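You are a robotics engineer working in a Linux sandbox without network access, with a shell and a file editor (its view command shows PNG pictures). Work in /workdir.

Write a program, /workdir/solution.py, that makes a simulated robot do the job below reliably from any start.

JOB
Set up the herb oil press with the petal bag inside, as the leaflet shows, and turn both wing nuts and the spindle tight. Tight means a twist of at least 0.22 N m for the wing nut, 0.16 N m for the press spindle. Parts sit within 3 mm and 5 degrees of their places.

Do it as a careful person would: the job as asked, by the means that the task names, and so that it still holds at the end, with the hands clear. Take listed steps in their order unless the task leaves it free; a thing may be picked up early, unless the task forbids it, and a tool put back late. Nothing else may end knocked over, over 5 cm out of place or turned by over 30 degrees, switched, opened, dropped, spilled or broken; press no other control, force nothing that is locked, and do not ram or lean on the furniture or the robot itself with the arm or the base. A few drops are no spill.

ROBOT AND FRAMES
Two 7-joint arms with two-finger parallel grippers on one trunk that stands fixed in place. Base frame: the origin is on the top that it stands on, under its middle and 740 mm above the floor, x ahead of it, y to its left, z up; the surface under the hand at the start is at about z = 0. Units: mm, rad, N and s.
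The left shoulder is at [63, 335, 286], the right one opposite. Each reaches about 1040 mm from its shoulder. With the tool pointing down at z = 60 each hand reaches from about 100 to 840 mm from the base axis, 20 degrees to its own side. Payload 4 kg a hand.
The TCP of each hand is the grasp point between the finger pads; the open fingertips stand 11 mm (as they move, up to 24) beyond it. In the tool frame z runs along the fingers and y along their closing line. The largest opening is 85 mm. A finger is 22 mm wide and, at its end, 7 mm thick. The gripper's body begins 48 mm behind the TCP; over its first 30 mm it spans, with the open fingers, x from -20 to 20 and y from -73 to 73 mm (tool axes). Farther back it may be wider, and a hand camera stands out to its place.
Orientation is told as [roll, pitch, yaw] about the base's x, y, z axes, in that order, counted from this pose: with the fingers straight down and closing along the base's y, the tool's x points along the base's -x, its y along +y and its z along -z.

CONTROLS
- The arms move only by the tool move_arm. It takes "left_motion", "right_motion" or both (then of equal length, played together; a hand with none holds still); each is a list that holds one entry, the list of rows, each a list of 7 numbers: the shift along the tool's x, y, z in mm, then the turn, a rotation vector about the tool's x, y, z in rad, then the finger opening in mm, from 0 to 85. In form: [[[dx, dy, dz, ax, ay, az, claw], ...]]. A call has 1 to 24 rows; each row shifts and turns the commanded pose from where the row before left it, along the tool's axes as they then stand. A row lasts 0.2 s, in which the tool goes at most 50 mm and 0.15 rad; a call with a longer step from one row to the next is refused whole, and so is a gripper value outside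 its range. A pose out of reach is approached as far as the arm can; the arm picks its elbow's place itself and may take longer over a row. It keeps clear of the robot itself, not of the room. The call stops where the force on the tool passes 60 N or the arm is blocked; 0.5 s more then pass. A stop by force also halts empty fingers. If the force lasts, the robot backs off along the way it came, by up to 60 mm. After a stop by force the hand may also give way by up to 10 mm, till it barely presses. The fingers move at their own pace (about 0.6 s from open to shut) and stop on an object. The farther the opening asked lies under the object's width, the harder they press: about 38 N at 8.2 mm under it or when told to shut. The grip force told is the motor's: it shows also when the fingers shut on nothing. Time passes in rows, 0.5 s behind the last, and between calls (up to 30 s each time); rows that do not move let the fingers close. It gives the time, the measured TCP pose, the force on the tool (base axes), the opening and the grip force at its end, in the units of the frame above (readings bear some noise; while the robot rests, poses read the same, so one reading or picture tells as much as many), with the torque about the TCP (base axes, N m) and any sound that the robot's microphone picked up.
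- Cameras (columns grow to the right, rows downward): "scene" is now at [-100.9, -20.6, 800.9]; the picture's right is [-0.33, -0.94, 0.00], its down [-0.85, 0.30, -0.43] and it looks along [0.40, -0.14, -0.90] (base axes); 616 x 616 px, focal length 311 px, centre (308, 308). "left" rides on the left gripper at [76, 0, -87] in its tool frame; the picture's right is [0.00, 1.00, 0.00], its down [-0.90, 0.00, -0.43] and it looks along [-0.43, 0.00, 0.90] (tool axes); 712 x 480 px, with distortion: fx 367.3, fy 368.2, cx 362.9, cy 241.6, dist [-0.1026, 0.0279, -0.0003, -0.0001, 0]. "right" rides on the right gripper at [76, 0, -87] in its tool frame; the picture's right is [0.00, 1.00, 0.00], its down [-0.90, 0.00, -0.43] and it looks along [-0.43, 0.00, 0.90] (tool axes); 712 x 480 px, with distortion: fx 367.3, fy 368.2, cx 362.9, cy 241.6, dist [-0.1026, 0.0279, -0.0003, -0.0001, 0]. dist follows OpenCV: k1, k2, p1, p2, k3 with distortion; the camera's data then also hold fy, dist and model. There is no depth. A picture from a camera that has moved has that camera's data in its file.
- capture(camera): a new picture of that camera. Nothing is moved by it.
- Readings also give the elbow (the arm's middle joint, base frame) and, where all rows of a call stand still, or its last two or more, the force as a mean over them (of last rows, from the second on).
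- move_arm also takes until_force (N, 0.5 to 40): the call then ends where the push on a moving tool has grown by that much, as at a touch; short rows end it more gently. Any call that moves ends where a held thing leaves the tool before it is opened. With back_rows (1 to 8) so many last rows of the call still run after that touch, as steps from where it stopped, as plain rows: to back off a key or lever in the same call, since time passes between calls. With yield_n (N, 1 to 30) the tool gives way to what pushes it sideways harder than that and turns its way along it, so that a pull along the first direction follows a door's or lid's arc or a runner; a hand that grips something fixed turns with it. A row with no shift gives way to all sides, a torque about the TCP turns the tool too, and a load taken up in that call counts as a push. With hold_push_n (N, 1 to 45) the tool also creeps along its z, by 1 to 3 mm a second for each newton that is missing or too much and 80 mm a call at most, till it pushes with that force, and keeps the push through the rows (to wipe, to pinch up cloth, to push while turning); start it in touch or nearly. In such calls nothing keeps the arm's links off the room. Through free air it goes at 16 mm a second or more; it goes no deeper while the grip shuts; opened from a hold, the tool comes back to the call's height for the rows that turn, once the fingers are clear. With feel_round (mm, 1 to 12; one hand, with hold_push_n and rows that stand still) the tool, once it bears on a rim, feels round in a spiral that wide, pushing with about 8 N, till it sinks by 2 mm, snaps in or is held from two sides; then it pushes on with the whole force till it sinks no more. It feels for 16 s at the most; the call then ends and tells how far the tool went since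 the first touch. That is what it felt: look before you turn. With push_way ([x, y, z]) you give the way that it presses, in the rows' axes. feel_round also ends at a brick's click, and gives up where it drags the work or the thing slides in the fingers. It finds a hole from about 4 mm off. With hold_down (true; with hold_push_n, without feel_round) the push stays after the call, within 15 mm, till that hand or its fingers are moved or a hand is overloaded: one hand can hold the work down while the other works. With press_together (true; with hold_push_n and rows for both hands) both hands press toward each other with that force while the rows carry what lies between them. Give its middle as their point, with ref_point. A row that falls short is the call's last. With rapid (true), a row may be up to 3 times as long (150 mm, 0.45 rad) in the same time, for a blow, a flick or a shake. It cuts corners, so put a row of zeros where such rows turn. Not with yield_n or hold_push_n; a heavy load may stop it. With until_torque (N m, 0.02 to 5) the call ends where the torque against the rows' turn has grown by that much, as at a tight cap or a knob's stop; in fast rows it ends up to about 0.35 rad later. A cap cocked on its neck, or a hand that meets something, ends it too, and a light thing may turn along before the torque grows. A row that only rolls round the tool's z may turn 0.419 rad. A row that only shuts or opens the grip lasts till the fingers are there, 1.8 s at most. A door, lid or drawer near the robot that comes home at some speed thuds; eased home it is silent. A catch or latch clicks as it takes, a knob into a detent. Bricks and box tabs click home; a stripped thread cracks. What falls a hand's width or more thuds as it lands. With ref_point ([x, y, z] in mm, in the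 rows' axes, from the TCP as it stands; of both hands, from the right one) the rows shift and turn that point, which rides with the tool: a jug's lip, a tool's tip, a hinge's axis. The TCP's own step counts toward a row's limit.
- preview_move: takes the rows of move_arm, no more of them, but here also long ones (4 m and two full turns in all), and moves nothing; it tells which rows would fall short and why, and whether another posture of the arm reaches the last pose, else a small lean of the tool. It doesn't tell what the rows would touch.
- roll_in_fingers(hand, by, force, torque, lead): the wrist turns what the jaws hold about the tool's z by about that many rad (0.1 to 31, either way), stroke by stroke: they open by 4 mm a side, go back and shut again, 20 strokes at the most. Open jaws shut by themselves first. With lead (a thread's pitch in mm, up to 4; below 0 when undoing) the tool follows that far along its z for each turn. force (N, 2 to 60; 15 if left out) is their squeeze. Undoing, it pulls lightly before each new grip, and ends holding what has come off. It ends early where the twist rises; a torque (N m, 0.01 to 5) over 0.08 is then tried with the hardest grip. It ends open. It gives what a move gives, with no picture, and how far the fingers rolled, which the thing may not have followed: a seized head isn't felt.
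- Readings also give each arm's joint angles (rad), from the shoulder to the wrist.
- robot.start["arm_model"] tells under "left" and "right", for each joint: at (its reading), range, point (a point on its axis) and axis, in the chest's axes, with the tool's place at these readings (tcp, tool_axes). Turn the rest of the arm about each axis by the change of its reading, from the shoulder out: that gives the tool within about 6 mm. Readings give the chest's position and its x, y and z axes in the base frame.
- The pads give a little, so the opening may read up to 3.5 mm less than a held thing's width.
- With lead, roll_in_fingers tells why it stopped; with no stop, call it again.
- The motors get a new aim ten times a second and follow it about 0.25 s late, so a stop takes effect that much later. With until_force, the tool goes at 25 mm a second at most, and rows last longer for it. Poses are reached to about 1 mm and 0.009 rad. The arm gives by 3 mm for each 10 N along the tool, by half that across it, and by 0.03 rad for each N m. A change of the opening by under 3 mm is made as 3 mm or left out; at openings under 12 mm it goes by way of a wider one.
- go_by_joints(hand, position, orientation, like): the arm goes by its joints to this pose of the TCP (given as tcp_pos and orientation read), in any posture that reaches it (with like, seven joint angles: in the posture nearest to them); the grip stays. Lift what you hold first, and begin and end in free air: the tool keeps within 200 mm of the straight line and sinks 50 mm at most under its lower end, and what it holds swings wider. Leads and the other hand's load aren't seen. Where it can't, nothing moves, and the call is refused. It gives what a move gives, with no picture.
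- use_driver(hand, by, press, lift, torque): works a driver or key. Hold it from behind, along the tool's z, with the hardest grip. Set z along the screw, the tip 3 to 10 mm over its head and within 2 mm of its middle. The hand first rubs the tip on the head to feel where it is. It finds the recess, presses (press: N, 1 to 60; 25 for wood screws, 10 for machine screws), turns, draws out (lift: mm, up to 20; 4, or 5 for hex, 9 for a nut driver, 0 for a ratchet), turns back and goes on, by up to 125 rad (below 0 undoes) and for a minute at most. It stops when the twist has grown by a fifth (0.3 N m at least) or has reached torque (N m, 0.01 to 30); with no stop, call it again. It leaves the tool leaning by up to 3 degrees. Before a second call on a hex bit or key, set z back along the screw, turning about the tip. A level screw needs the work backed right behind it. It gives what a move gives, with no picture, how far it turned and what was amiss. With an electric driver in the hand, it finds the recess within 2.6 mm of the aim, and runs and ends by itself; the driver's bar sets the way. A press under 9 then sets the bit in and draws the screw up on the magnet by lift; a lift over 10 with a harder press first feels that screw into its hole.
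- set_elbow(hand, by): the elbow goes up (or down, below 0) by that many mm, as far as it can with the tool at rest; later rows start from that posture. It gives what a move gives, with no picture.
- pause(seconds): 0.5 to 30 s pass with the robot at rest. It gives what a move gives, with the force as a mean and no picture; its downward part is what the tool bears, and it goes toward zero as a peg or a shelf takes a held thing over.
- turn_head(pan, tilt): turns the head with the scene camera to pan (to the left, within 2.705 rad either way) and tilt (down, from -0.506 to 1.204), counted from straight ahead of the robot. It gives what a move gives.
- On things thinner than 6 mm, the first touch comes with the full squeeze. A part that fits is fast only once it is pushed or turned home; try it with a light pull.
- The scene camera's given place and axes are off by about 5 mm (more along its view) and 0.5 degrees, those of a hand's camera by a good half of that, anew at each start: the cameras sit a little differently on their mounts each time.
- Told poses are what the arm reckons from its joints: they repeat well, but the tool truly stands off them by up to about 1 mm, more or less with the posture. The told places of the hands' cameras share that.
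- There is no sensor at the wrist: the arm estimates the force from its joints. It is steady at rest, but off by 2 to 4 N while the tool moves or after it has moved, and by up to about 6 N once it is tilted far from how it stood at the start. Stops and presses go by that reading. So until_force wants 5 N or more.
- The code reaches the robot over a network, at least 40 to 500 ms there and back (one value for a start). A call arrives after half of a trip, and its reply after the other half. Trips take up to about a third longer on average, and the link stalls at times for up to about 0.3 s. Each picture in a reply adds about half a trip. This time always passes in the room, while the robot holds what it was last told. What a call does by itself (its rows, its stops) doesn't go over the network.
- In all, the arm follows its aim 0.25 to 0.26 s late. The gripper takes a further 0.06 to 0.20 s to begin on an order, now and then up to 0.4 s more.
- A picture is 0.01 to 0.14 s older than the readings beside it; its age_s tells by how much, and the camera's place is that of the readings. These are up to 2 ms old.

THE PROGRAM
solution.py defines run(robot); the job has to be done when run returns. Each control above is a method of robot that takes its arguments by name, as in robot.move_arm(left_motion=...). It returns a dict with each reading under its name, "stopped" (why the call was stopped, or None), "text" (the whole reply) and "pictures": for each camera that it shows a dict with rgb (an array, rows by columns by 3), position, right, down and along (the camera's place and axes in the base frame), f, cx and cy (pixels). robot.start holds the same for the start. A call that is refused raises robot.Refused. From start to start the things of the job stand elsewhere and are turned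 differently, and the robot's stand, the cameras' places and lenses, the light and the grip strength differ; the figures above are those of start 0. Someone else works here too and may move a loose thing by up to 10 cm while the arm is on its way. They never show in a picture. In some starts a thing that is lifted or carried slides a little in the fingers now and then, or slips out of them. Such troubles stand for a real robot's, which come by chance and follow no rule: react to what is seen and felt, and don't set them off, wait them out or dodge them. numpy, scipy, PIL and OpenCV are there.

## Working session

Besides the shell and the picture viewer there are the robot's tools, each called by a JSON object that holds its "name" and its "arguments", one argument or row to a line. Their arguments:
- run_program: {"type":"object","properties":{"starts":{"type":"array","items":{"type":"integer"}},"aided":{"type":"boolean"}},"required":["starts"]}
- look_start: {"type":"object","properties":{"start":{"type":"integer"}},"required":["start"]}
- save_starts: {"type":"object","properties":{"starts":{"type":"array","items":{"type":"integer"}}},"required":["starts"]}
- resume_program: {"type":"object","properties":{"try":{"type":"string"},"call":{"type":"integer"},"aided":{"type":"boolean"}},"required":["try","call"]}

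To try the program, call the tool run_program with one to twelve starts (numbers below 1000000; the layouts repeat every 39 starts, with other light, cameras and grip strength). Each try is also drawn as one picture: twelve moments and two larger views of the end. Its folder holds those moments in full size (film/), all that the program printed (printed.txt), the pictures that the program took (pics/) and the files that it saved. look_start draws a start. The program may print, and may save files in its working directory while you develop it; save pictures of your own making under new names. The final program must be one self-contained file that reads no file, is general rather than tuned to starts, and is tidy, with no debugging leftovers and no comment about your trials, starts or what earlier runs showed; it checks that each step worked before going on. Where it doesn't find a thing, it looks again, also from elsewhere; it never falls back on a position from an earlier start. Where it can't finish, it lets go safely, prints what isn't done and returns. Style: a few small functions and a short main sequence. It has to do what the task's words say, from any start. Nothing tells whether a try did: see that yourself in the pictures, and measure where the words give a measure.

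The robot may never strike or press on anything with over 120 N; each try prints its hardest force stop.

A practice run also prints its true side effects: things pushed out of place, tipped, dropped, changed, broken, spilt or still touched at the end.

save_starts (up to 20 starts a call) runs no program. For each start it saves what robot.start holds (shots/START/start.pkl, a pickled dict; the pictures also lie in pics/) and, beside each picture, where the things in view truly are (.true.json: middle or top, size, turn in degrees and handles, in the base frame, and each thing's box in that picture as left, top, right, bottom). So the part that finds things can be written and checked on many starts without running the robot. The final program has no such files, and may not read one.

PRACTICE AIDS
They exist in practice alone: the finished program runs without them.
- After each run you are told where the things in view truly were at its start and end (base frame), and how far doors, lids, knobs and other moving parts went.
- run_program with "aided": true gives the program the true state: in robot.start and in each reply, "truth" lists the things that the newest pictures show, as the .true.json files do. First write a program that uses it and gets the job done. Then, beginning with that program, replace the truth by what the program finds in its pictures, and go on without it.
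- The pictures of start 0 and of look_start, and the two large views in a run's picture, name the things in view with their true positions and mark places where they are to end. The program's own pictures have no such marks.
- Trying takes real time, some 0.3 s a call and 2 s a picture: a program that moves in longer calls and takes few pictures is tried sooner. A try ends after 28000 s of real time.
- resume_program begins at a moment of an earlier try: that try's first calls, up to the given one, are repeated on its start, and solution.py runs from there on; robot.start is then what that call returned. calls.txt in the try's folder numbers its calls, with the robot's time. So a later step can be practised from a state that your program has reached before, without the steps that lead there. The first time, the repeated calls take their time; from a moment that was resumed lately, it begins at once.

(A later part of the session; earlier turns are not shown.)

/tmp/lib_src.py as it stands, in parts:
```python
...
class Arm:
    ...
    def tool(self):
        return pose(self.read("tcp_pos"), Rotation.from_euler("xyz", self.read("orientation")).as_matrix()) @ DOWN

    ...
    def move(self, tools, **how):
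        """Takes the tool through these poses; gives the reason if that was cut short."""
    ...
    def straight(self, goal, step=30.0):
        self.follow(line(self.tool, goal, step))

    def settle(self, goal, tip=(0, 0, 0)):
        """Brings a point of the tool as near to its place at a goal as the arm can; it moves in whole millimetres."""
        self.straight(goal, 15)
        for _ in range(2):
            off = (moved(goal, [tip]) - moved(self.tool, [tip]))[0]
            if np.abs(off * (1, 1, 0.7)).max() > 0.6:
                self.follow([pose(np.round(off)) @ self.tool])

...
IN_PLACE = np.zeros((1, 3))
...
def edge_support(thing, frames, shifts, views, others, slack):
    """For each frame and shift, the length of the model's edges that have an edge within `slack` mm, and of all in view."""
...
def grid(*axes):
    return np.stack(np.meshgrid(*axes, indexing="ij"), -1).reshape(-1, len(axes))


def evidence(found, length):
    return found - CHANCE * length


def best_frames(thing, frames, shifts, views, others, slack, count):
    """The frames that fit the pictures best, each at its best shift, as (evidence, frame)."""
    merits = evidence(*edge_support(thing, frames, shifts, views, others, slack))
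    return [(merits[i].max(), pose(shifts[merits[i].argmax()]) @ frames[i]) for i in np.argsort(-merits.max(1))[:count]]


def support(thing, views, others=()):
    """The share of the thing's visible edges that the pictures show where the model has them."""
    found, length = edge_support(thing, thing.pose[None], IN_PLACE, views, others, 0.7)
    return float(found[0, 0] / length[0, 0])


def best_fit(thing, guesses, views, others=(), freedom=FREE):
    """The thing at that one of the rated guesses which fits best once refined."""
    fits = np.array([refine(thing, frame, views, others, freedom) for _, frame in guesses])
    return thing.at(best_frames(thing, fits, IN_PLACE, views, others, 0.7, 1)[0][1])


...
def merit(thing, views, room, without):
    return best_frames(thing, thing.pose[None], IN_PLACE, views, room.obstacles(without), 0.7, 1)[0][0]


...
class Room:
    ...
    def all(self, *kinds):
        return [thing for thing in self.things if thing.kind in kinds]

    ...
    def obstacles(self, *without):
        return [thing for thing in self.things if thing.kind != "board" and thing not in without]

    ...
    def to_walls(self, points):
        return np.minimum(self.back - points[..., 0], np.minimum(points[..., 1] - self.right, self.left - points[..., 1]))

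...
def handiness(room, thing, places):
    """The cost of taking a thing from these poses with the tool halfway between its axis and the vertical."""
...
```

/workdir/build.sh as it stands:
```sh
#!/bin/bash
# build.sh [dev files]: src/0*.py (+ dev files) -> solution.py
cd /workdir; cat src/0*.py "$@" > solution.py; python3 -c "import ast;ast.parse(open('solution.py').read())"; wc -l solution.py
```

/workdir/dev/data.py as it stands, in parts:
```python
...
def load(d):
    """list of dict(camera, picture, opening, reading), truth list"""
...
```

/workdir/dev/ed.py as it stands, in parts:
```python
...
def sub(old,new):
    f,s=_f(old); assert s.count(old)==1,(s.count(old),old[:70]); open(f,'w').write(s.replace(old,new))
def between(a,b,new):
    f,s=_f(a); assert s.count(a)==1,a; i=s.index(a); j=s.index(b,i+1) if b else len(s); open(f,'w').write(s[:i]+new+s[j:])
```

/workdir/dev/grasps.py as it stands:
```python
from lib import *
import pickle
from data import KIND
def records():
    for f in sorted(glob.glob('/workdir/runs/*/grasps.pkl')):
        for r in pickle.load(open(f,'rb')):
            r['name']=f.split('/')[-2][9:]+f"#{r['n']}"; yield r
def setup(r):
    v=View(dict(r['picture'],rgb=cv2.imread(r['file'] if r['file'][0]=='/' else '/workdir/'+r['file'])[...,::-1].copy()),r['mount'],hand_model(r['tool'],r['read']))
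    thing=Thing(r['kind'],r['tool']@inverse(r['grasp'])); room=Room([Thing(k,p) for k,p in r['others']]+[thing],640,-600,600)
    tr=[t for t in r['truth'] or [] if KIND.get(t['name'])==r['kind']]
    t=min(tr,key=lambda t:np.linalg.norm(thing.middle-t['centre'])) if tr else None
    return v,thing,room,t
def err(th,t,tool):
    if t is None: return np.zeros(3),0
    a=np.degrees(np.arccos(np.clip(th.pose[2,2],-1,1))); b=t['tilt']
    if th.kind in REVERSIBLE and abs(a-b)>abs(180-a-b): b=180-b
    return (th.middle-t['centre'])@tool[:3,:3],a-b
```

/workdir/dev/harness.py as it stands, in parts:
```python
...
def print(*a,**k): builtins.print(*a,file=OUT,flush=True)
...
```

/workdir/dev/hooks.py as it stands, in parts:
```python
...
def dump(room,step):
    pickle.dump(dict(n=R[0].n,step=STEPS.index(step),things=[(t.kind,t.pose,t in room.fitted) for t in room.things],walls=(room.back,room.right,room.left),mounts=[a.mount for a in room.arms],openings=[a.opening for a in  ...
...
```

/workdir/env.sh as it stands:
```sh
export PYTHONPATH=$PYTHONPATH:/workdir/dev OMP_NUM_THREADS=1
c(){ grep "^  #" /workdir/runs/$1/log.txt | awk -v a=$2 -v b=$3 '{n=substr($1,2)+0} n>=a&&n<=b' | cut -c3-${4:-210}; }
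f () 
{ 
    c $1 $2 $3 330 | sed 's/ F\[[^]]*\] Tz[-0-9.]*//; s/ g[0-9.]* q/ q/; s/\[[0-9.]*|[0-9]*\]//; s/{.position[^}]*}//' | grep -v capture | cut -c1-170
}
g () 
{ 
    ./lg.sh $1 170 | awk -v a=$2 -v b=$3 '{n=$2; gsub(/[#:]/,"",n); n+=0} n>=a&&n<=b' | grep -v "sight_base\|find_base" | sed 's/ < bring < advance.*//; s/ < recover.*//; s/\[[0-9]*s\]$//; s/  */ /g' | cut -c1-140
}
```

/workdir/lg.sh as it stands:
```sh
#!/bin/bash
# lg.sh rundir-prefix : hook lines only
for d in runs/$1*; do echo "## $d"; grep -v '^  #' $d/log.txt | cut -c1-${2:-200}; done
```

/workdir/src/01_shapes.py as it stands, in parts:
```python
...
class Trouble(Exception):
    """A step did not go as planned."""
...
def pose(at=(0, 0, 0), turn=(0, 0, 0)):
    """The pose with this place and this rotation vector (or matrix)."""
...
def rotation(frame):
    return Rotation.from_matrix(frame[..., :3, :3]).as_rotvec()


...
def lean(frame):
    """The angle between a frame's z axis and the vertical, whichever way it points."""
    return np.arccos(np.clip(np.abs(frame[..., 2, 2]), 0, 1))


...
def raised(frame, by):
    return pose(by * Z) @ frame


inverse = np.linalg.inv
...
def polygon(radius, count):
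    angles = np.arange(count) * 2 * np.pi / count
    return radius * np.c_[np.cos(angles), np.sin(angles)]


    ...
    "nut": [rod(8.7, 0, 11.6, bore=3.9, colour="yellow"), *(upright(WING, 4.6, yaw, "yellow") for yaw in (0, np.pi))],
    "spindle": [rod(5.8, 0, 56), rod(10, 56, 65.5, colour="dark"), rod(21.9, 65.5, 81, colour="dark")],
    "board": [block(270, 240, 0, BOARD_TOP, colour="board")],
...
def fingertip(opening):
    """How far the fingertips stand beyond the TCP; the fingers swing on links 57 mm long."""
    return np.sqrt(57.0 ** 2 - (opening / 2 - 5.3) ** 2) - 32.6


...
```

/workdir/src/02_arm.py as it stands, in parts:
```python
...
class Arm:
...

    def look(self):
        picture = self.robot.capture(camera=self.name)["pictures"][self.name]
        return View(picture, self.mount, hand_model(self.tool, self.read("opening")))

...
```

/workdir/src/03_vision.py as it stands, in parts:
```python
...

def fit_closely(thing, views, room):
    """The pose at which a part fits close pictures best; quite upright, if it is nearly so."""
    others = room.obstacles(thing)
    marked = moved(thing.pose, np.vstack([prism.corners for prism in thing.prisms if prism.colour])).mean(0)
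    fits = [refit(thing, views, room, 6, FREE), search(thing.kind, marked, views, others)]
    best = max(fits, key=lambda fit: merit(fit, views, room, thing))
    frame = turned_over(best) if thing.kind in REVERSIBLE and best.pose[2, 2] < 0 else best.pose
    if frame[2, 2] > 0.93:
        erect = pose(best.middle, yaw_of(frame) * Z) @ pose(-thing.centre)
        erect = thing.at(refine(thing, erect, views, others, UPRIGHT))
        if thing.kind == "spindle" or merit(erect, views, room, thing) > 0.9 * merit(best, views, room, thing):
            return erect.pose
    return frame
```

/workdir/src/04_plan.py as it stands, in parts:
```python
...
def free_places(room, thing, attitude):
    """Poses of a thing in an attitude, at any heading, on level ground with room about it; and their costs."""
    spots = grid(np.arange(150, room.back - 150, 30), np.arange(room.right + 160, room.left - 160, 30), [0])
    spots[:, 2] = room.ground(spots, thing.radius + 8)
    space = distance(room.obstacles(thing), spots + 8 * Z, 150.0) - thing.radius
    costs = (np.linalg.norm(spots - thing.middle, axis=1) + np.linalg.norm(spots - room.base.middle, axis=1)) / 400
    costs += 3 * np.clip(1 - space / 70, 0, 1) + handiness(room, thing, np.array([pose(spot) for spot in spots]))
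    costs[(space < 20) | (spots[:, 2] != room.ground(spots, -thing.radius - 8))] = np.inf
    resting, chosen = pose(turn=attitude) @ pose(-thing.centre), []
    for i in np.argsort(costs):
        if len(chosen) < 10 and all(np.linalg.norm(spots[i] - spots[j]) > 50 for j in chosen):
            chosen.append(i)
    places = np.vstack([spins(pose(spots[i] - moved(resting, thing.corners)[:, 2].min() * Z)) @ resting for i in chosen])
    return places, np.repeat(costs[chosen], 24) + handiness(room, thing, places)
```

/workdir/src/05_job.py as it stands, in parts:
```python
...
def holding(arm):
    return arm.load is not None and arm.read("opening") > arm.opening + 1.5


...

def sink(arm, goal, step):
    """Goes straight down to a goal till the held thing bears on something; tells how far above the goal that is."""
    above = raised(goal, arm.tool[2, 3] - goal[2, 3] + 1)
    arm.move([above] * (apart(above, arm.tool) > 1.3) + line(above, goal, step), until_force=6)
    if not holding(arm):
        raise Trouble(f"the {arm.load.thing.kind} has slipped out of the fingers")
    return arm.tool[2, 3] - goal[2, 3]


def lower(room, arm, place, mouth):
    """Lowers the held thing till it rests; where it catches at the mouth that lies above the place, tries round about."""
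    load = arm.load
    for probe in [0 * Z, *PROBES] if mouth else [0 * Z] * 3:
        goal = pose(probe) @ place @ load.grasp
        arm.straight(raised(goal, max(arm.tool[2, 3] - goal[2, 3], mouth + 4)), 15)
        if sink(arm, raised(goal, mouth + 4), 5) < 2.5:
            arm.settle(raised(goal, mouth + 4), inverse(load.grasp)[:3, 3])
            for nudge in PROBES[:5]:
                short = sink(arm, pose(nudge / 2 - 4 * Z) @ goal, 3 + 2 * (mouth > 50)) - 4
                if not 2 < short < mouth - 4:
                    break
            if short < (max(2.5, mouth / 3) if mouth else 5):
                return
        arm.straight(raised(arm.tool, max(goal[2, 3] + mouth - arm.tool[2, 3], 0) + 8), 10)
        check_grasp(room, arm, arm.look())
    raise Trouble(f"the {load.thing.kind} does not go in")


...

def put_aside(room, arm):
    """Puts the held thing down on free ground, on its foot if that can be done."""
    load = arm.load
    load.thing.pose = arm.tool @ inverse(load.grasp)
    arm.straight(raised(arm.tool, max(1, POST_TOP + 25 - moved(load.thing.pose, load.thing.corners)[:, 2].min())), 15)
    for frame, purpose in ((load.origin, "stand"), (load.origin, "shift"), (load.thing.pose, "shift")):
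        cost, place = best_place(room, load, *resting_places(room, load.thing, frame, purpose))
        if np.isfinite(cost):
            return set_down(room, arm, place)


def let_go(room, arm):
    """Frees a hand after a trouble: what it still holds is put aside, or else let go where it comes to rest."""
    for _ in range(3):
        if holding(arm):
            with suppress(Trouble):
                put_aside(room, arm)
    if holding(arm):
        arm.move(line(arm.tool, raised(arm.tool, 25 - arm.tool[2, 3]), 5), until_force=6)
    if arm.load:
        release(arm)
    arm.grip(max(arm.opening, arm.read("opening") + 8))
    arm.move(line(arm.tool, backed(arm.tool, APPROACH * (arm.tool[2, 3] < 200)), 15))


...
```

```bash
cd /workdir && . ./env.sh && sed -i 's/rod(5.8, 0, 56)/rod(5.4, 0, 56)/' src/01_shapes.py && cat > /tmp/t26.py <<'EOF'
from grasps import *
out=[]
for r in list(records())[int(sys.argv[1])::2]:
    if r['read']<r['opening']-4 or (r['name'][:2]=='72' and 538<=r['n']<=646) or (r['name'][:2]=='65' and 1138<=r['n']<=1160): continue
    view,thing,room,t=setup(r); tool=r['tool']; others=room.obstacles(thing); pads=tool@pose((fingertip(r['opening'])-10)*Z)
    slides = grid(np.arange(-12, 13, 1.5), [0], np.arange(-6, 25, 1.5)) @ tool[:3, :3].T
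    freedom = np.array([(*tool[:3, 1], 0, 0, 0), (*tool[:3, 0], 0, 0, 0), (*tool[:3, 2], 0, 0, 0), (0, 0, 0, *tool[:3, 1])])
    kept=best_fit(thing,[(0,thing.pose)],[view],others,freedom[:1]); fits=[thing,kept]
    for tilts, twists in (([0], freedom[:3]), (np.linspace(-1.1, 1.1, 23), freedom)):
        turns = np.array([pads @ pose(turn=tilt * Y) @ inverse(pads) @ kept.pose for tilt in tilts])
        fits.append(best_fit(thing, [(0, kept.pose), *best_frames(thing, turns, slides, [view], others, 1, 4)], [view], others, twists))
    out.append((r['name'],r['kind'],r['by'],np.degrees(lean(tool)),[(merit(f,[view],room,thing),support(f,[view],others),*err(f,t,tool),np.degrees(rotation(inverse(thing.pose)@f.pose)@(thing.pose[:3,:3].T@tool[:3,1])),np.linalg.norm(err(f,t,pose())[0][:2])) for f in fits]))
pickle.dump(out,open(f'/tmp/cg{sys.argv[1]}.pkl','wb'))
EOF
(python3 /tmp/t26.py 0 & python3 /tmp/t26.py 1; wait); cat > /tmp/t27.py <<'EOF'
import pickle,numpy as np
np.set_printoptions(precision=2,suppress=True)
o=sorted(pickle.load(open('/tmp/cg0.pkl','rb'))+pickle.load(open('/tmp/cg1.pkl','rb')),key=lambda r:(r[1],r[0][:2],int(r[0][3:])))
better=lambda a,b: a[0]>max(b[0]/.72,0) and a[1]>max(b[1]+.05,.5)
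E={}
for name,kind,by,ln,F in o:
    raw,k,s,t=F; best=s if better(s,k) else k; tag='S' if best is s else 'k'
    if abs(t[4])>10 and better(t,max(k,s,key=lambda f:f[0])): best=t; tag='T'
    if by[:3]=='put' and abs(raw[3])<5: E.setdefault(kind,[]).append((raw[5],k[5],s[5],best[5],abs(raw[2][1]),abs(k[2][1])))
    if tag!='k' or abs(raw[3])>5 or np.linalg.norm(raw[2])>4:
        print(name,kind[:3],by[:3],f'L{ln:.0f}',tag,' | '.join(f'{m:.0f}/{su:.2f} e{e[0]:.0f},{e[2]:.0f} t{dt:.0f}' for m,su,e,dt,*_ in F[1:]))
for k,v in E.items(): print(k,len(v),np.mean(v,0),np.max(v,0))
EOF
python3 /tmp/t27.py
```

```text
50#185 bag put L8 S 36/0.53 e-0,1 t-1 | 52/0.62 e-0,2 t-1 | 63/0.60 e0,2 t73
65#120 bag put L15 S 31/0.54 e2,-3 t-14 | 48/0.61 e0,1 t-14 | 69/0.65 e0,1 t-0
50#303 cro put L8 S 152/0.72 e2,-0 t0 | 223/0.90 e1,-0 t0 | 224/0.90 e1,-1 t1
56#276 cro low L9 S 92/0.65 e2,-3 t0 | 185/0.94 e0,0 t0 | 185/0.94 e0,0 t0
56#282 cro low L9 S 88/0.64 e2,-4 t0 | 186/0.94 e0,-0 t0 | 185/0.94 e0,-0 t0
65#475 cro put L1 S 136/0.81 e2,-0 t-1 | 192/0.91 e-1,-1 t-1 | 189/0.91 e-1,-0 t-0
65#479 cro low L0 S 36/0.47 e3,-9 t-1 | 88/0.65 e-7,-0 t-1 | 90/0.65 e-8,-1 t-0
50#106 dis put L0 S 72/0.52 e3,-0 t0 | 178/0.82 e-0,1 t0 | 181/0.83 e-0,-0 t2
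56#57 dis put L0 S 75/0.54 e1,-11 t-4 | 154/0.70 e-0,1 t-4 | 142/0.65 e6,-4 t11
59#58 dis put L0 S 56/0.50 e-3,-0 t0 | 140/0.71 e-0,-1 t0 | 160/0.71 e-0,0 t8
65#56 dis put L15 S 36/0.43 e1,0 t-1 | 146/0.70 e-0,-1 t-1 | 139/0.71 e-2,-2 t2
50#531 nut set L9 S 1/0.37 e-1,-1 t1 | 44/0.87 e2,-3 t1 | 45/0.90 e2,-3 t1
50#536 nut set L9 k 35/0.58 e13,-5 t1 | 34/0.59 e8,5 t1 | 40/0.82 e6,-21 t1
56#446 nut set L8 S 50/0.71 e0,-0 t-1 | 76/0.86 e0,-1 t-1 | 75/0.85 e-0,-0 t1
56#498 nut set L8 S -9/0.28 e-1,-5 t-2 | 76/0.87 e-1,1 t-2 | 76/0.87 e-1,0 t-1
65#1015 nut set L41 k -2/0.33 e2,11 t66 | 14/0.47 e-12,31 t66 | 24/0.52 e-23,38 t95
72#404 nut set L23 k 51/0.93 e1,-1 t0 | 49/0.92 e2,-2 t0 | 49/0.92 e2,-2 t0
65#194 pis put L0 S 29/0.52 e-0,-10 t-1 | 82/0.80 e0,-1 t-1 | 84/0.80 e0,-0 t-0
50#257 sle set L60 S 21/0.60 e-1,2 t-1 | 47/0.82 e1,-4 t-1 | 52/0.86 e1,-3 t1
56#176 sle set L42 k 65/0.88 e-4,5 t-14 | 55/0.89 e-4,8 t-14 | 70/0.88 e-4,8 t-13
56#227 sle put L0 S 25/0.72 e0,-0 t-1 | 37/0.85 e-1,-0 t-1 | 37/0.85 e-1,-0 t-1
59#206 sle set L30 k 40/0.89 e-6,7 t-8 | 39/0.86 e-5,8 t-8 | 43/0.80 e-6,7 t9
46#423 spi put L0 S 30/0.49 e0,4 t-1 | 109/0.81 e0,1 t-1 | 112/0.81 e-0,1 t0
56#590 spi set L30 S 60/0.56 e2,1 t-1 | 92/0.68 e2,-1 t-1 | 81/0.66 e0,1 t0
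56#610 spi put L0 S 22/0.45 e-0,4 t-1 | 84/0.73 e-0,1 t-1 | 82/0.73 e-1,1 t1
65#847 spi set L3 S 47/0.60 e-4,1 t-0 | 89/0.83 e-2,1 t-0 | 91/0.83 e-2,1 t-1
65#868 spi set L3 S 39/0.56 e-2,1 t2 | 79/0.79 e-1,-1 t2 | 93/0.83 e-2,1 t-1
65#897 spi set L41 S 5/0.43 e-8,-0 t-41 | 38/0.75 e7,-2 t-41 | 42/0.75 e-7,8 t24
65#901 spi set L11 S 18/0.52 e-11,21 t8 | 33/0.67 e-5,13 t8 | 44/0.71 e2,21 t47
65#1167 spi set L47 k 88/0.80 e-5,3 t-1 | 89/0.80 e-3,0 t-1 | 92/0.82 e10,9 t24
65#1216 spi put L0 S 56/0.60 e0,3 t-2 | 91/0.74 e-1,2 t-2 | 91/0.76 e-1,2 t-2
72#652 spi low L60 S 62/0.55 e1,3 t-18 | 97/0.63 e4,-4 t-18 | 112/0.71 e2,-0 t-3
72#658 spi low L60 S 56/0.53 e0,4 t-19 | 94/0.62 e5,-3 t-19 | 121/0.73 e3,-1 t4
72#664 spi low L60 T 63/0.55 e-1,4 t-20 | 91/0.61 e3,-1 t-20 | 126/0.76 e2,-1 t3
bag 8 [1.02 0.97 1.24 1.02 0.6  0.49] [1.43 1.86 1.97 1.86 1.17 1.66]
crossbar 7 [1.03 1.11 0.81 0.88 0.53 0.57] [1.82 1.83 1.33 1.15 1.41 1.13]
cylinder 8 [0.95 0.94 1.22 0.94 0.5  0.47] [1.72 1.76 2.85 1.76 1.21 1.16]
dish 8 [1.55 2.06 1.09 1.36 0.5  1.25] [2.62 2.97 1.95 1.98 1.12 2.89]
nut 12 [0.77 0.9  1.52 0.9  0.38 0.55] [1.68 1.73 2.92 1.73 0.95 1.71]
piston 8 [0.67 1.08 0.93 1.06 0.35 0.85] [1.18 1.78 1.86 1.78 1.07 1.7 ]
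sleeve 19 [0.72 0.9  1.28 0.92 0.36 0.53] [1.68 1.66 4.69 1.66 1.09 1.04]
spindle 5 [0.73 1.19 0.75 1.01 0.25 0.85] [1.6  2.02 1.13 2.02 0.46 1.3 ]
```

```bash
cd /workdir && . ./env.sh && cat dev/ed.py && cat > /tmp/e1.py <<'EOF'
from ed import *
between('    slides = grid(np.arange(-12, 13, 1.5), [0], np.arange(-6, 25, 1.5)) @ tool[:3, :3].T\n','def sink(arm, goal, step):','''    slides = grid(np.arange(-12, 13, 1.5), [0], np.arange(-6, 25, 1.5)) @ tool[:3, :3].T
    across = tool[:3, 1]      # an offset this way is the camera's own error: it is fitted, but not believed
    freedom = np.array([(*across, 0, 0, 0), (*tool[:3, 0], 0, 0, 0), (*tool[:3, 2], 0, 0, 0), (0, 0, 0, *across)])
    fits = [best_fit(thing, [(0, thing.pose)], [view], others, freedom[:1])]
    for tilts, twists in (([0], freedom[:3]), (np.linspace(-1.1, 1.1, 23), freedom)):
        turns = np.array([pads @ pose(turn=tilt * Y) @ inverse(pads) @ fits[0].pose for tilt in tilts])
        guesses = [(0, fits[0].pose), *best_frames(thing, turns, slides, [view], others, 1, 4)]
        fits.append(best_fit(thing, guesses, [view], others, twists))
    kept, slid, tilted = fits
    has_tilted = (np.linalg.norm(rotation(inverse(thing.pose) @ tilted.pose)) > 0.17
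                  and all(clearly_better(tilted, fit, view, others) for fit in (kept, slid)))
    if has_tilted or clearly_better(slid, kept, view, others):
        fit = tilted if has_tilted else slid
        thing.pose = pose((thing.middle - fit.middle) @ across * across) @ fit.pose
        load.grasp = inverse(thing.pose) @ tool
    if has_tilted:
        raise Trouble(f"the {thing.kind} has tilted in the fingers")


PROBES = np.pad(np.vstack([np.zeros((2, 2)), polygon(1.7, 6), polygon(3, 6)[:, ::-1]]), ((0, 0), (0, 1)))


''')
between('    load = arm.load\n    for probe in [0 * Z, *PROBES]','        arm.straight(raised(arm.tool, max(goal[2, 3] + mouth','''    load, near_enough = arm.load, max(2.5, mouth / 3) if mouth else 5
    for probe in PROBES if mouth else [0 * Z] * 3:
        goal = pose(probe) @ place @ load.grasp
        arm.straight(raised(goal, max(arm.tool[2, 3] - goal[2, 3], mouth + 4)), 15)
        if sink(arm, raised(goal, mouth + 4), 5) < 2.5:
            arm.settle(raised(goal, mouth + 4), inverse(load.grasp)[:3, 3])
            if near_enough < sink(arm, raised(goal, -4), 3 + 2 * (mouth > 50)) - 4 < mouth - 4:
                arm.feel_down()
            if arm.tool[2, 3] - goal[2, 3] < near_enough:
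                return
''')
sub('''    def look(self):
        picture''','''    def feel_down(self):
        """Lets a held thing that has caught on a small ledge feel its way past it, and pushes it gently home."""
        self.move([self.tool] * 3, hold_push_n=8, feel_round=2, push_way=(-self.tool[2, :3]).tolist())

    def look(self):
        picture''')
sub('''def fit_closely(thing, views, room):''','''def clearly_better(fit, rival, view, others):
    """Whether a picture speaks so clearly for one fit against another that chance does not explain it."""
    (found, length), (rival_found, rival_length) = (np.ravel(edge_support(thing, thing.pose[None], IN_PLACE, [view], others, 0.7))
                                                    for thing in (fit, rival))
    return (found / length > max(rival_found / rival_length + 0.03, 0.5)
            and 0.72 * evidence(found, length) > evidence(rival_found, rival_length))


def fit_closely(thing, views, room):''')
sub('''def put_aside(room, arm):
    """Puts the held thing down on free ground, on its foot if that can be done."""''','''def put_aside(room, arm, failures):
    """Puts the held thing down on free ground: on its foot if that can be done and has not failed."""''')
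sub('''(load.origin, "shift"), (load.thing.pose, "shift")):''','''(load.origin, "shift"), (load.thing.pose, "shift"))[failures:]:''')
sub('''    for _ in range(3):
        if holding(arm):
            with suppress(Trouble):
                put_aside(room, arm)''','''    for failures in range(3):
        if holding(arm):
            with suppress(Trouble):
                put_aside(room, arm, failures)''')
sub('''    costs += 3 * np.clip(1 - space / 70, 0, 1) + handiness(''','''    costs += np.clip(3.5 - room.to_walls(spots) / 70, 0, 2)
    costs += 3 * np.clip(1 - space / 70, 0, 1) + handiness(''')
EOF
python3 /tmp/e1.py; grep -n "^def polygon" -A3 src/01_shapes.py; grep -n "def check_grasp" -A10 src/05_job.py | head -14; python3 -c "
from lib import *
print(PROBES.round(1).tolist())"; (python3 /tmp/t10.py 11 17 22 8 > /tmp/o1.txt & python3 /tmp/t10.py 20 26 33 30 > /tmp/o2.txt; wait); cat /tmp/o1.txt /tmp/o2.txt | cut -c1-400
```

```text
import glob
def _f(old):
    fs=[f for f in sorted(glob.glob('/workdir/src/0*.py'))+['/workdir/dev/hooks.py'] if old in open(f).read()]
    assert len(fs)==1,(fs,old[:70]); return fs[0],open(fs[0]).read()
def sub(old,new):
    f,s=_f(old); assert s.count(old)==1,(s.count(old),old[:70]); open(f,'w').write(s.replace(old,new))
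def between(a,b,new):
    f,s=_f(a); assert s.count(a)==1,a; i=s.index(a); j=s.index(b,i+1) if b else len(s); open(f,'w').write(s[:i]+new+s[j:])
141:def polygon(radius, count):
142-    angles = np.arange(count) * 2 * np.pi / count
143-    return radius * np.c_[np.cos(angles), np.sin(angles)]
144-
124:def check_grasp(room, arm, view):
125-    """Sees whether the held thing has slid or tilted between the pads, and corrects the grasp."""
126-    load, tool = arm.load, arm.tool
127-    if not holding(arm):
128-        raise Trouble(f"the {load.thing.kind} has slipped out of the fingers")
129-    thing, others, pads = load.thing, room.obstacles(load.thing), tool @ pose((fingertip(load.opening) - 10) * Z)
130-    thing.pose = tool @ inverse(load.grasp)
131-    slides = grid(np.arange(-12, 13, 1.5), [0], np.arange(-6, 25, 1.5)) @ tool[:3, :3].T
132-    across = tool[:3, 1]      # an offset this way is the camera's own error: it is fitted, but not believed
133-    freedom = np.array([(*across, 0, 0, 0), (*tool[:3, 0], 0, 0, 0), (*tool[:3, 2], 0, 0, 0), (0, 0, 0, *across)])
134-    fits = [best_fit(thing, [(0, thing.pose)], [view], others, freedom[:1])]
[[0.0, 0.0, 0.0], [0.0, 0.0, 0.0], [1.7, 0.0, 0.0], [0.9, 1.5, 0.0], [-0.8, 1.5, 0.0], [-1.7, 0.0, 0.0], [-0.9, -1.5, 0.0], [0.9, -1.5, 0.0], [0.0, 3.0, 0.0], [2.6, 1.5, 0.0], [2.6, -1.5, 0.0], [0.0, -3.0, 0.0], [-2.6, -1.5, 0.0], [-2.6, 1.5, 0.0]]
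11 | dis 0: R8>8(12) | sle 87: stR27>60(21) L(4) | nut 87: shR5>8(15) stR45>45(17) R(4) | nut 89: shR3>3(15) stL30>60(22) L(4) | spi 78: stR24>60(16) R(2) 70s 17
17 | sle 88: R64>30n(19) | nut 91: stR46>45(16) R(4) | spi 70: stR42>30(8) R(2) 29s 6
22 | cro 25: stR11>14(19) R(5) | nut 90: shR7>7(10) stL45>45(14) R(5) 35s 8
8 | sle 90: shR8>7(13) stR45>45(15) R(5) | nut 90: shR17>17(16) stL45>45(15) R(5) | spi 93: stR50>45n(21) R(2) 52s 14
20 MISSING cylinder | nut 92: stR39>52(19) R(6) | nut 90: shR11>11(20) stL45>45(15) R(5) | spi 70: stR40>30(6) R(2) 37s 9
26 | bag 79: stL27>52(17) R(2) | nut 93: stR41>52(20) R(4) MISSING nut | spi 85: stR17>68(21) R(2) 34s 11
33 | nut 92: shR2>0(11) stR45>45(17) R(5) | nut 90: shR10>10(14) stL45>45(15) R(4) | spi 90: stR28>68(14) R(2) 41s 12
30 | sle 89: stR37>52(19) R(5) | nut 91: shR7>7(13) stL45>45(15) R(6) | spi 76: stR41>38(11) R(2) 47s 11
```

```bash
cd /workdir && . ./env.sh && ./build.sh dev/hooks.py && cp -r src src_v8
```

```text
1782 solution.py
```

{"name": "run_program", "arguments": {
  "starts": [86,98,104,111,39,40,41,42,44,45],
  "aided": true
}}

```text
start 86: the program ran to its end; ended at 1559 s after 793 calls; force stops 0; side effects: none; picture: runs/032_start86/film.png
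truly, at the start (base frame, mm): press base middle [238.0, -148.0, 70.0], turned -90.0 degrees; drip dish middle [183.0, 115.0, 22.0], turned -94.0 degrees; perforated cylinder middle [201.0, 214.0, 41.0], turned -94.0 degrees; petal bag middle [336.0, 87.0, 27.0], turned 123.0 degrees; wooden piston middle [319.0, 258.0, 32.0], turned -24.0 degrees; crossbar middle [273.0, -508.0, 24.0], turned 0.0 degrees; spacer sleeve middle [324.0, -448.0, 34.0], turned -94.0 degrees; spacer sleeve middle [305.0, -577.0, 9.0], turned -2.0 degrees; wing nut middle [253.0, -459.0, 18.0], turned -111.0 degrees; press spindle middle [423.0, -295.0, 24.0], turned -2.0 degrees; press leaflet middle [528.0, -148.0, 133.0], turned -90.0 degrees; screw board middle [273.0, -428.0, 19.0], turned -90.0 degrees; dish board middle [246.0, 150.0, 5.0], turned -94.0 degrees
truly, at the end (base frame, mm): press base middle [238.0, -148.0, 70.0], turned -90.0 degrees; drip dish middle [239.0, -148.0, 25.0], turned -49.0 degrees; perforated cylinder middle [239.0, -149.0, 48.0], turned -36.0 degrees; wooden piston middle [239.0, -149.0, 81.0], turned -73.0 degrees; crossbar middle [238.0, -148.0, 117.0], turned 90.0 degrees; spacer sleeve middle [238.0, -219.0, 85.0], turned -40.0 degrees; spacer sleeve middle [239.0, -78.0, 85.0], turned 93.0 degrees; wing nut middle [238.0, -218.0, 136.0], turned -88.0 degrees; wing nut middle [238.0, -78.0, 136.0], turned 127.0 degrees; press spindle middle [238.0, -148.0, 147.0], turned 58.0 degrees; desk fan plug middle [636.0, 560.0, 290.0], turned -90.0 degrees; desk fan cord middle [371.0, 603.0, 171.0]; press leaflet middle [528.0, -148.0, 133.0], turned -90.0 degrees
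The press is set up; both wing nuts and the spindle are tight.

start 98: the program ran to its end; ended at 1611 s after 649 calls; force stops 0; side effects: none; picture: runs/032_start98/film.png
truly, at the start (base frame, mm): press base middle [238.0, -148.0, 70.0], turned -90.0 degrees; drip dish middle [198.0, 67.0, 22.0], turned -82.0 degrees; perforated cylinder middle [401.0, 130.0, 38.0], turned 116.0 degrees; petal bag middle [300.0, 114.0, 27.0], turned -160.0 degrees; wooden piston middle [328.0, 225.0, 32.0], turned 2.0 degrees; crossbar middle [273.0, -508.0, 24.0], turned 0.0 degrees; spacer sleeve middle [198.0, -353.0, 34.0], turned -90.0 degrees; spacer sleeve middle [395.0, -377.0, 34.0], turned 122.0 degrees; wing nut middle [392.0, -448.0, 18.0], turned 58.0 degrees; wing nut middle [323.0, -391.0, 18.0], turned 56.0 degrees; press spindle middle [316.0, -312.0, 21.0], turned 120.0 degrees; press leaflet middle [526.0, -151.0, 133.0], turned -89.0 degrees; screw board middle [273.0, -428.0, 19.0], turned -90.0 degrees; dish board middle [251.0, 115.0, 5.0], turned -82.0 degrees
truly, at the end (base frame, mm): press base middle [238.0, -148.0, 70.0], turned -90.0 degrees; drip dish middle [239.0, -149.0, 25.0], turned -33.0 degrees; perforated cylinder middle [239.0, -149.0, 48.0], turned 63.0 degrees; wooden piston middle [239.0, -148.0, 81.0], turned -50.0 degrees; crossbar middle [238.0, -148.0, 117.0], turned 90.0 degrees; spacer sleeve middle [237.0, -78.0, 85.0], turned -144.0 degrees; spacer sleeve middle [238.0, -219.0, 85.0], turned 172.0 degrees; wing nut middle [238.0, -218.0, 136.0], turned 159.0 degrees; wing nut middle [238.0, -78.0, 136.0], turned -121.0 degrees; press spindle middle [238.0, -148.0, 147.0], turned 26.0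 degrees; desk fan plug middle [636.0, 560.0, 290.0], turned -90.0 degrees; desk fan cord middle [371.0, 603.0, 171.0]; press leaflet middle [526.0, -151.0, 133.0], turned -89.0 degrees
The press is set up; both wing nuts and the spindle are tight.

start 104: the program ran to its end; ended at 1264 s after 702 calls; force stops 0; side effects: none; picture: runs/032_start104/film.png
truly, at the start (base frame, mm): press base middle [238.0, -48.0, 70.0], turned -90.0 degrees; drip dish middle [199.0, 197.0, 22.0], turned -89.0 degrees; perforated cylinder middle [207.0, 297.0, 41.0], turned -89.0 degrees; petal bag middle [424.0, 354.0, 23.0], turned -81.0 degrees; wooden piston middle [340.0, 209.0, 32.0], turned -40.0 degrees; crossbar middle [339.0, -448.0, 20.0], turned -28.0 degrees; spacer sleeve middle [246.0, -371.0, 34.0], turned 8.0 degrees; spacer sleeve middle [351.0, -366.0, 34.0], turned -107.0 degrees; wing nut middle [276.0, -332.0, 18.0], turned 173.0 degrees; wing nut middle [408.0, -369.0, 18.0], turned 172.0 degrees; press spindle middle [441.0, -339.0, 20.0], turned -43.0 degrees; press leaflet middle [534.0, -36.0, 133.0], turned -90.0 degrees; screw board middle [273.0, -328.0, 19.0], turned -90.0 degrees
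truly, at the end (base frame, mm): press base middle [238.0, -48.0, 70.0], turned -90.0 degrees; drip dish middle [238.0, -47.0, 25.0], turned -87.0 degrees; perforated cylinder middle [239.0, -48.0, 48.0], turned -64.0 degrees; wooden piston middle [239.0, -49.0, 81.0], turned -81.0 degrees; crossbar middle [238.0, -49.0, 117.0], turned 90.0 degrees; spacer sleeve middle [238.0, 22.0, 85.0], turned 81.0 degrees; spacer sleeve middle [238.0, -118.0, 85.0], turned -53.0 degrees; wing nut middle [238.0, -118.0, 136.0], turned 0.0 degrees; wing nut middle [238.0, 22.0, 136.0], turned -26.0 degrees; press spindle middle [238.0, -49.0, 147.0], turned 137.0 degrees; desk fan plug middle [636.0, 660.0, 290.0], turned -90.0 degrees
The press is set up; both wing nuts and the spindle are tight.

start 111: the program ran to its end; ended at 1239 s after 552 calls; force stops 0; side effects: none; picture: runs/032_start111/film.png
truly, at the start (base frame, mm): press base middle [238.0, -148.0, 70.0], turned -90.0 degrees; drip dish middle [193.0, 112.0, 22.0], turned -97.0 degrees; perforated cylinder middle [215.0, 210.0, 41.0], turned -97.0 degrees; petal bag middle [319.0, 56.0, 27.0], turned -86.0 degrees; wooden piston middle [353.0, 193.0, 32.0], turned 41.0 degrees; crossbar middle [273.0, -508.0, 24.0], turned 0.0 degrees; spacer sleeve middle [368.0, -311.0, 34.0], turned 92.0 degrees; spacer sleeve middle [309.0, -453.0, 34.0], turned 168.0 degrees; wing nut middle [304.0, -297.0, 9.0], turned -82.0 degrees; wing nut middle [388.0, -359.0, 18.0], turned 153.0 degrees; press spindle middle [405.0, -451.0, 20.0], turned 170.0 degrees; press leaflet middle [527.0, -88.0, 133.0], turned -91.0 degrees; screw board middle [273.0, -428.0, 19.0], turned -90.0 degrees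; dish board middle [257.0, 144.0, 5.0], turned -97.0 degrees
truly, at the end (base frame, mm): press base middle [238.0, -148.0, 70.0], turned -90.0 degrees; drip dish middle [238.0, -148.0, 25.0], turned -51.0 degrees; perforated cylinder middle [238.0, -148.0, 48.0], turned -40.0 degrees; wooden piston middle [238.0, -147.0, 81.0], turned -10.0 degrees; crossbar middle [237.0, -148.0, 117.0], turned 90.0 degrees; spacer sleeve middle [238.0, -218.0, 85.0], turned 121.0 degrees; spacer sleeve middle [238.0, -79.0, 85.0], turned -117.0 degrees; wing nut middle [238.0, -78.0, 136.0], turned 131.0 degrees; wing nut middle [238.0, -218.0, 136.0], turned 27.0 degrees; press spindle middle [237.0, -148.0, 147.0], turned -6.0 degrees; desk fan plug middle [636.0, 560.0, 290.0], turned -90.0 degrees; desk fan cord middle [371.0, 603.0, 171.0]
The press is set up; both wing nuts and the spindle are tight.

start 39: the program ran to its end; ended at 1145 s after 449 calls; force stops 0; side effects: none; picture: runs/032_start39/film.png
truly, at the start (base frame, mm): press base middle [238.0, -148.0, 70.0], turned -90.0 degrees; drip dish middle [197.0, 63.0, 22.0], turned -84.0 degrees; perforated cylinder middle [364.0, 199.0, 41.0], turned 157.0 degrees; petal bag middle [303.0, 25.0, 27.0], turned -8.0 degrees; wooden piston middle [383.0, 110.0, 32.0], turned -11.0 degrees; crossbar middle [336.0, -549.0, 22.0], turned 24.0 degrees; spacer sleeve middle [195.0, -375.0, 34.0], turned -93.0 degrees; spacer sleeve middle [277.0, -458.0, 34.0], turned 50.0 degrees; wing nut middle [335.0, -354.0, 18.0], turned 34.0 degrees; press spindle middle [379.0, -450.0, 25.0], turned -95.0 degrees; press leaflet middle [528.0, -148.0, 133.0], turned -90.0 degrees; screw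 board middle [267.0, -453.0, 19.0], turned -93.0 degrees
truly, at the end (base frame, mm): press base middle [238.0, -148.0, 70.0], turned -90.0 degrees; drip dish middle [239.0, -148.0, 25.0], turned -70.0 degrees; perforated cylinder middle [238.0, -148.0, 48.0], turned 111.0 degrees; wooden piston middle [238.0, -148.0, 81.0], turned -13.0 degrees; crossbar middle [239.0, -149.0, 117.0], turned 90.0 degrees; spacer sleeve middle [238.0, -77.0, 85.0], turned -132.0 degrees; spacer sleeve middle [238.0, -218.0, 85.0], turned 104.0 degrees; wing nut middle [238.0, -218.0, 136.0], turned -102.0 degrees; wing nut middle [238.0, -78.0, 136.0], turned 12.0 degrees; press spindle middle [239.0, -149.0, 147.0], turned 134.0 degrees; desk fan plug middle [636.0, 560.0, 290.0], turned -90.0 degrees; desk fan cord middle [371.0, 603.0, 171.0]; press leaflet middle [528.0, -148.0, 133.0], turned -90.0 degrees
The press is set up; both wing nuts and the spindle are tight.

start 40: the program ran to its end; ended at 1477 s after 682 calls; force stops 0; side effects: none; picture: runs/032_start40/film.png
truly, at the start (base frame, mm): press base middle [238.0, 2.0, 70.0], turned -90.0 degrees; drip dish middle [198.0, 254.0, 22.0], turned -92.0 degrees; perforated cylinder middle [371.0, 385.0, 41.0], turned -10.0 degrees; petal bag middle [426.0, 286.0, 23.0], turned -108.0 degrees; wooden piston middle [342.0, 188.0, 32.0], turned 10.0 degrees; crossbar middle [344.0, -394.0, 21.0], turned -23.0 degrees; spacer sleeve middle [311.0, -119.0, 9.0], turned -180.0 degrees; spacer sleeve middle [260.0, -283.0, 34.0], turned 25.0 degrees; wing nut middle [188.0, -278.0, 21.0], turned 0.0 degrees; wing nut middle [290.0, -319.0, 18.0], turned 179.0 degrees; press spindle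 middle [388.0, -285.0, 20.0], turned -91.0 degrees; press leaflet middle [525.0, -1.0, 133.0], turned -89.0 degrees; screw board middle [273.0, -278.0, 19.0], turned -90.0 degrees; dish board middle [259.0, 291.0, 5.0], turned -92.0 degrees
truly, at the end (base frame, mm): press base middle [238.0, 2.0, 70.0], turned -90.0 degrees; drip dish middle [239.0, 2.0, 25.0], turned -50.0 degrees; perforated cylinder middle [238.0, 2.0, 48.0], turned -87.0 degrees; wooden piston middle [238.0, 2.0, 81.0], turned -20.0 degrees; crossbar middle [237.0, 1.0, 117.0], turned 90.0 degrees; spacer sleeve middle [238.0, 72.0, 85.0], turned -109.0 degrees; spacer sleeve middle [237.0, -69.0, 85.0], turned 64.0 degrees; wing nut middle [238.0, -68.0, 136.0], turned -68.0 degrees; wing nut middle [238.0, 72.0, 136.0], turned 0.0 degrees; press spindle middle [237.0, 1.0, 147.0], turned -97.0 degrees; desk fan plug middle [636.0, 710.0, 290.0], turned -90.0 degrees
The press is set up; both wing nuts and the spindle are tight.

start 41: the program ran to its end; ended at 1215 s after 540 calls; force stops 0; side effects: none; picture: runs/032_start41/film.png
truly, at the start (base frame, mm): press base middle [238.0, -148.0, 70.0], turned -90.0 degrees; drip dish middle [190.0, 105.0, 22.0], turned -94.0 degrees; perforated cylinder middle [207.0, 203.0, 41.0], turned -94.0 degrees; petal bag middle [403.0, 159.0, 23.0], turned 47.0 degrees; wooden piston middle [367.0, 266.0, 29.0], turned -151.0 degrees; crossbar middle [273.0, -508.0, 24.0], turned 0.0 degrees; spacer sleeve middle [387.0, -513.0, 34.0], turned -85.0 degrees; spacer sleeve middle [398.0, -393.0, 34.0], turned 104.0 degrees; wing nut middle [382.0, -451.0, 18.0], turned -30.0 degrees; press spindle middle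 [357.0, -297.0, 21.0], turned 96.0 degrees; press leaflet middle [528.0, -211.0, 133.0], turned -89.0 degrees; screw board middle [273.0, -428.0, 19.0], turned -90.0 degrees; dish board middle [253.0, 140.0, 5.0], turned -94.0 degrees
truly, at the end (base frame, mm): press base middle [238.0, -148.0, 70.0], turned -90.0 degrees; drip dish middle [238.0, -148.0, 25.0], turned -49.0 degrees; perforated cylinder middle [237.0, -147.0, 48.0], turned -37.0 degrees; petal bag middle [238.0, -148.0, 40.0], turned -15.0 degrees; wooden piston middle [236.0, -147.0, 81.0], turned 95.0 degrees; crossbar middle [237.0, -148.0, 117.0], turned 90.0 degrees; spacer sleeve middle [238.0, -217.0, 85.0], turned -35.0 degrees; spacer sleeve middle [238.0, -77.0, 85.0], turned 173.0 degrees; wing nut middle [238.0, -218.0, 136.0], turned -97.0 degrees; wing nut middle [238.0, -78.0, 136.0], turned -88.0 degrees; press spindle middle [237.0, -148.0, 147.0], turned -59.0 degrees; desk fan plug middle [636.0, 560.0, 290.0], turned -90.0 degrees; press leaflet middle [528.0, -211.0, 133.0], turned -89.0 degrees; desk fan cord middle [371.0, 603.0, 171.0]
The press is set up; both wing nuts and the spindle are tight.

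start 42: the program ran to its end; ended at 1314 s after 536 calls; force stops 0; side effects: none; picture: runs/032_start42/film.png
truly, at the start (base frame, mm): press base middle [238.0, -48.0, 70.0], turned -90.0 degrees; drip dish middle [205.0, 197.0, 22.0], turned -92.0 degrees; perforated cylinder middle [218.0, 297.0, 41.0], turned -92.0 degrees; petal bag middle [332.0, 213.0, 27.0], turned -65.0 degrees; wooden piston middle [343.0, 338.0, 32.0], turned 107.0 degrees; crossbar middle [273.0, -408.0, 24.0], turned 0.0 degrees; spacer sleeve middle [310.0, -263.0, 34.0], turned 118.0 degrees; spacer sleeve middle [339.0, -336.0, 34.0], turned -107.0 degrees; wing nut middle [188.0, -328.0, 21.0], turned 0.0 degrees; wing nut middle [338.0, -454.0, 11.0], turned 173.0 degrees; press spindle middle [420.0, -327.0, 21.0], turned -52.0 degrees; press leaflet middle [533.0, -27.0, 133.0], turned -90.0 degrees; dish board middle [266.0, 235.0, 5.0], turned -92.0 degrees; screw board middle [273.0, -328.0, 19.0], turned -90.0 degrees
truly, at the end (base frame, mm): press base middle [238.0, -48.0, 70.0], turned -90.0 degrees; drip dish middle [238.0, -49.0, 25.0], turned -93.0 degrees; perforated cylinder middle [237.0, -48.0, 48.0], turned -138.0 degrees; wooden piston middle [237.0, -48.0, 81.0], turned 37.0 degrees; crossbar middle [238.0, -49.0, 117.0], turned 90.0 degrees; spacer sleeve middle [238.0, 22.0, 85.0], turned 160.0 degrees; spacer sleeve middle [238.0, -118.0, 85.0], turned -61.0 degrees; wing nut middle [238.0, -118.0, 136.0], turned -84.0 degrees; wing nut middle [238.0, 22.0, 136.0], turned 12.0 degrees; press spindle middle [238.0, -49.0, 147.0], turned -177.0 degrees; desk fan plug middle [636.0, 660.0, 290.0], turned -90.0 degrees
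The press is set up; both wing nuts and the spindle are tight.

start 44: the program ran to its end; ended at 1127 s after 563 calls; force stops 0; side effects: none; picture: runs/032_start44/film.png
truly, at the start (base frame, mm): press base middle [238.0, -148.0, 70.0], turned -90.0 degrees; drip dish middle [189.0, 99.0, 22.0], turned -88.0 degrees; perforated cylinder middle [195.0, 199.0, 41.0], turned -88.0 degrees; petal bag middle [325.0, 176.0, 27.0], turned -84.0 degrees; wooden piston middle [339.0, 251.0, 32.0], turned 149.0 degrees; crossbar middle [392.0, -443.0, 16.0], turned 89.0 degrees; spacer sleeve middle [197.0, -346.0, 34.0], turned -92.0 degrees; spacer sleeve middle [308.0, -402.0, 34.0], turned -127.0 degrees; wing nut middle [322.0, -548.0, 18.0], turned -27.0 degrees; wing nut middle [332.0, -453.0, 18.0], turned -23.0 degrees; press spindle middle [295.0, -278.0, 20.0], turned 130.0 degrees; press leaflet middle [521.0, -44.0, 133.0], turned -90.0 degrees; screw board middle [269.0, -424.0, 19.0], turned -92.0 degrees; dish board middle [247.0, 141.0, 5.0], turned -88.0 degrees
truly, at the end (base frame, mm): press base middle [238.0, -148.0, 70.0], turned -90.0 degrees; drip dish middle [237.0, -148.0, 25.0], turned -34.0 degrees; perforated cylinder middle [238.0, -148.0, 48.0], turned -119.0 degrees; wooden piston middle [237.0, -148.0, 81.0], turned 93.0 degrees; crossbar middle [237.0, -148.0, 117.0], turned 90.0 degrees; spacer sleeve middle [238.0, -78.0, 85.0], turned -152.0 degrees; spacer sleeve middle [237.0, -218.0, 85.0], turned -89.0 degrees; wing nut middle [238.0, -78.0, 136.0], turned -165.0 degrees; wing nut middle [238.0, -218.0, 136.0], turned -155.0 degrees; press spindle middle [237.0, -148.0, 147.0], turned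 -161.0 degrees; desk fan plug middle [636.0, 560.0, 290.0], turned -90.0 degrees; desk fan cord middle [371.0, 603.0, 171.0]
The press is set up; both wing nuts and the spindle are tight.

start 45: the program ran to its end; ended at 1335 s after 577 calls; force stops 0; side effects: none; picture: runs/032_start45/film.png
truly, at the start (base frame, mm): press base middle [238.0, -148.0, 70.0], turned -90.0 degrees; drip dish middle [191.0, 113.0, 22.0], turned -100.0 degrees; perforated cylinder middle [218.0, 210.0, 41.0], turned -100.0 degrees; petal bag middle [307.0, 82.0, 27.0], turned -100.0 degrees; wooden piston middle [383.0, 226.0, 32.0], turned -123.0 degrees; crossbar middle [273.0, -508.0, 24.0], turned 0.0 degrees; spacer sleeve middle [356.0, -452.0, 34.0], turned -35.0 degrees; spacer sleeve middle [273.0, -353.0, 34.0], turned -90.0 degrees; wing nut middle [266.0, -457.0, 18.0], turned 46.0 degrees; wing nut middle [418.0, -456.0, 9.0], turned -8.0 degrees; press spindle middle [420.0, -386.0, 21.0], turned 77.0 degrees; press leaflet middle [526.0, -53.0, 133.0], turned -89.0 degrees; screw board middle [273.0, -428.0, 19.0], turned -90.0 degrees; dish board middle [257.0, 142.0, 5.0], turned -100.0 degrees
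truly, at the end (base frame, mm): press base middle [238.0, -148.0, 70.0], turned -90.0 degrees; drip dish middle [238.0, -147.0, 25.0], turned -60.0 degrees; perforated cylinder middle [238.0, -147.0, 48.0], turned -40.0 degrees; wooden piston middle [238.0, -147.0, 81.0], turned -171.0 degrees; crossbar middle [237.0, -147.0, 117.0], turned 90.0 degrees; spacer sleeve middle [238.0, -218.0, 85.0], turned 16.0 degrees; spacer sleeve middle [237.0, -78.0, 85.0], turned -33.0 degrees; wing nut middle [238.0, -218.0, 136.0], turned 14.0 degrees; wing nut middle [238.0, -78.0, 136.0], turned 172.0 degrees; press spindle middle [237.0, -147.0, 147.0], turned 0.0 degrees; desk fan plug middle [636.0, 560.0, 290.0], turned -90.0 degrees; desk fan cord middle [371.0, 603.0, 171.0]
The press is set up; both wing nuts and the spindle are tight.
```

```bash
cd /workdir && . ./env.sh; ./lg.sh 032 150 | grep "^##\|TROUBLE\|Traceback\|twist_rises.*False\|put_aside" | sed 's/ < bring < advance.*//' | cut -c1-130; grep -h "twist_rises" runs/032*/log.txt | awk '{print $5,$7}' | tr '\n' ';'; echo; grep -h "roll_in_fingers" runs/032*/log.txt | grep -o "Tz[-0-9.]*\|stopped.*\]" | cut -c1-140 | tail -6
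```

```text
## runs/032_start104
TROUBLE #145: the bag has tilted in the fingers @ check_grasp < put_in
put_aside #158  [0s]
## runs/032_start111
## runs/032_start39
## runs/032_start40
TROUBLE #112: the fingers did not get the bag @ pick
TROUBLE #170: the left arm has no clear way @ way < travel < go < set_down
TROUBLE #171: the left arm has no clear way @ way < travel < go < set_down < put_aside < let_go < recover < carry_out
put_aside #181  [0s]
TROUBLE #234: the fingers did not get the bag @ pick
## runs/032_start41
twist_rises #304 False calls 16 T 0.13 [0s]
twist_rises #405 False calls 16 T 0.14 [0s]
## runs/032_start42
TROUBLE #335: the right arm did not get through: stopped in row 3 (right hand): the held thing left the tool; the commanded pose i
## runs/032_start44
TROUBLE #232: the fingers did not get the nut @ pick
twist_rises #355 False calls 16 T 0.06 [0s]
## runs/032_start45
TROUBLE #116: the bag is not where it was @ inspect
## runs/032_start86
twist_rises #498 False calls 16 T 0.08 [0s]
TROUBLE #644: the spindle does not go in @ lower < set_down
put_aside #726  [2s]
## runs/032_start98
TROUBLE #86: the cylinder is not where it was @ inspect
TROUBLE #306: the fingers did not get the nut @ pick
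6 0.46;3 0.77;6 0.56;6 0.47;7 0.50;5 0.44;7 0.66;8 0.51;16 0.13;5 0.47;16 0.14;6 0.57;3 0.55;7 0.51;16 0.06;15 0.44;4 0.46;5 0.53;5 0.43;9 0.44;16 0.08;3 0.71;4 0.52;5 0.48;
Tz0.05
Tz0.04
Tz-0.06
Tz-0.1
Tz0.12
Tz0.09
```

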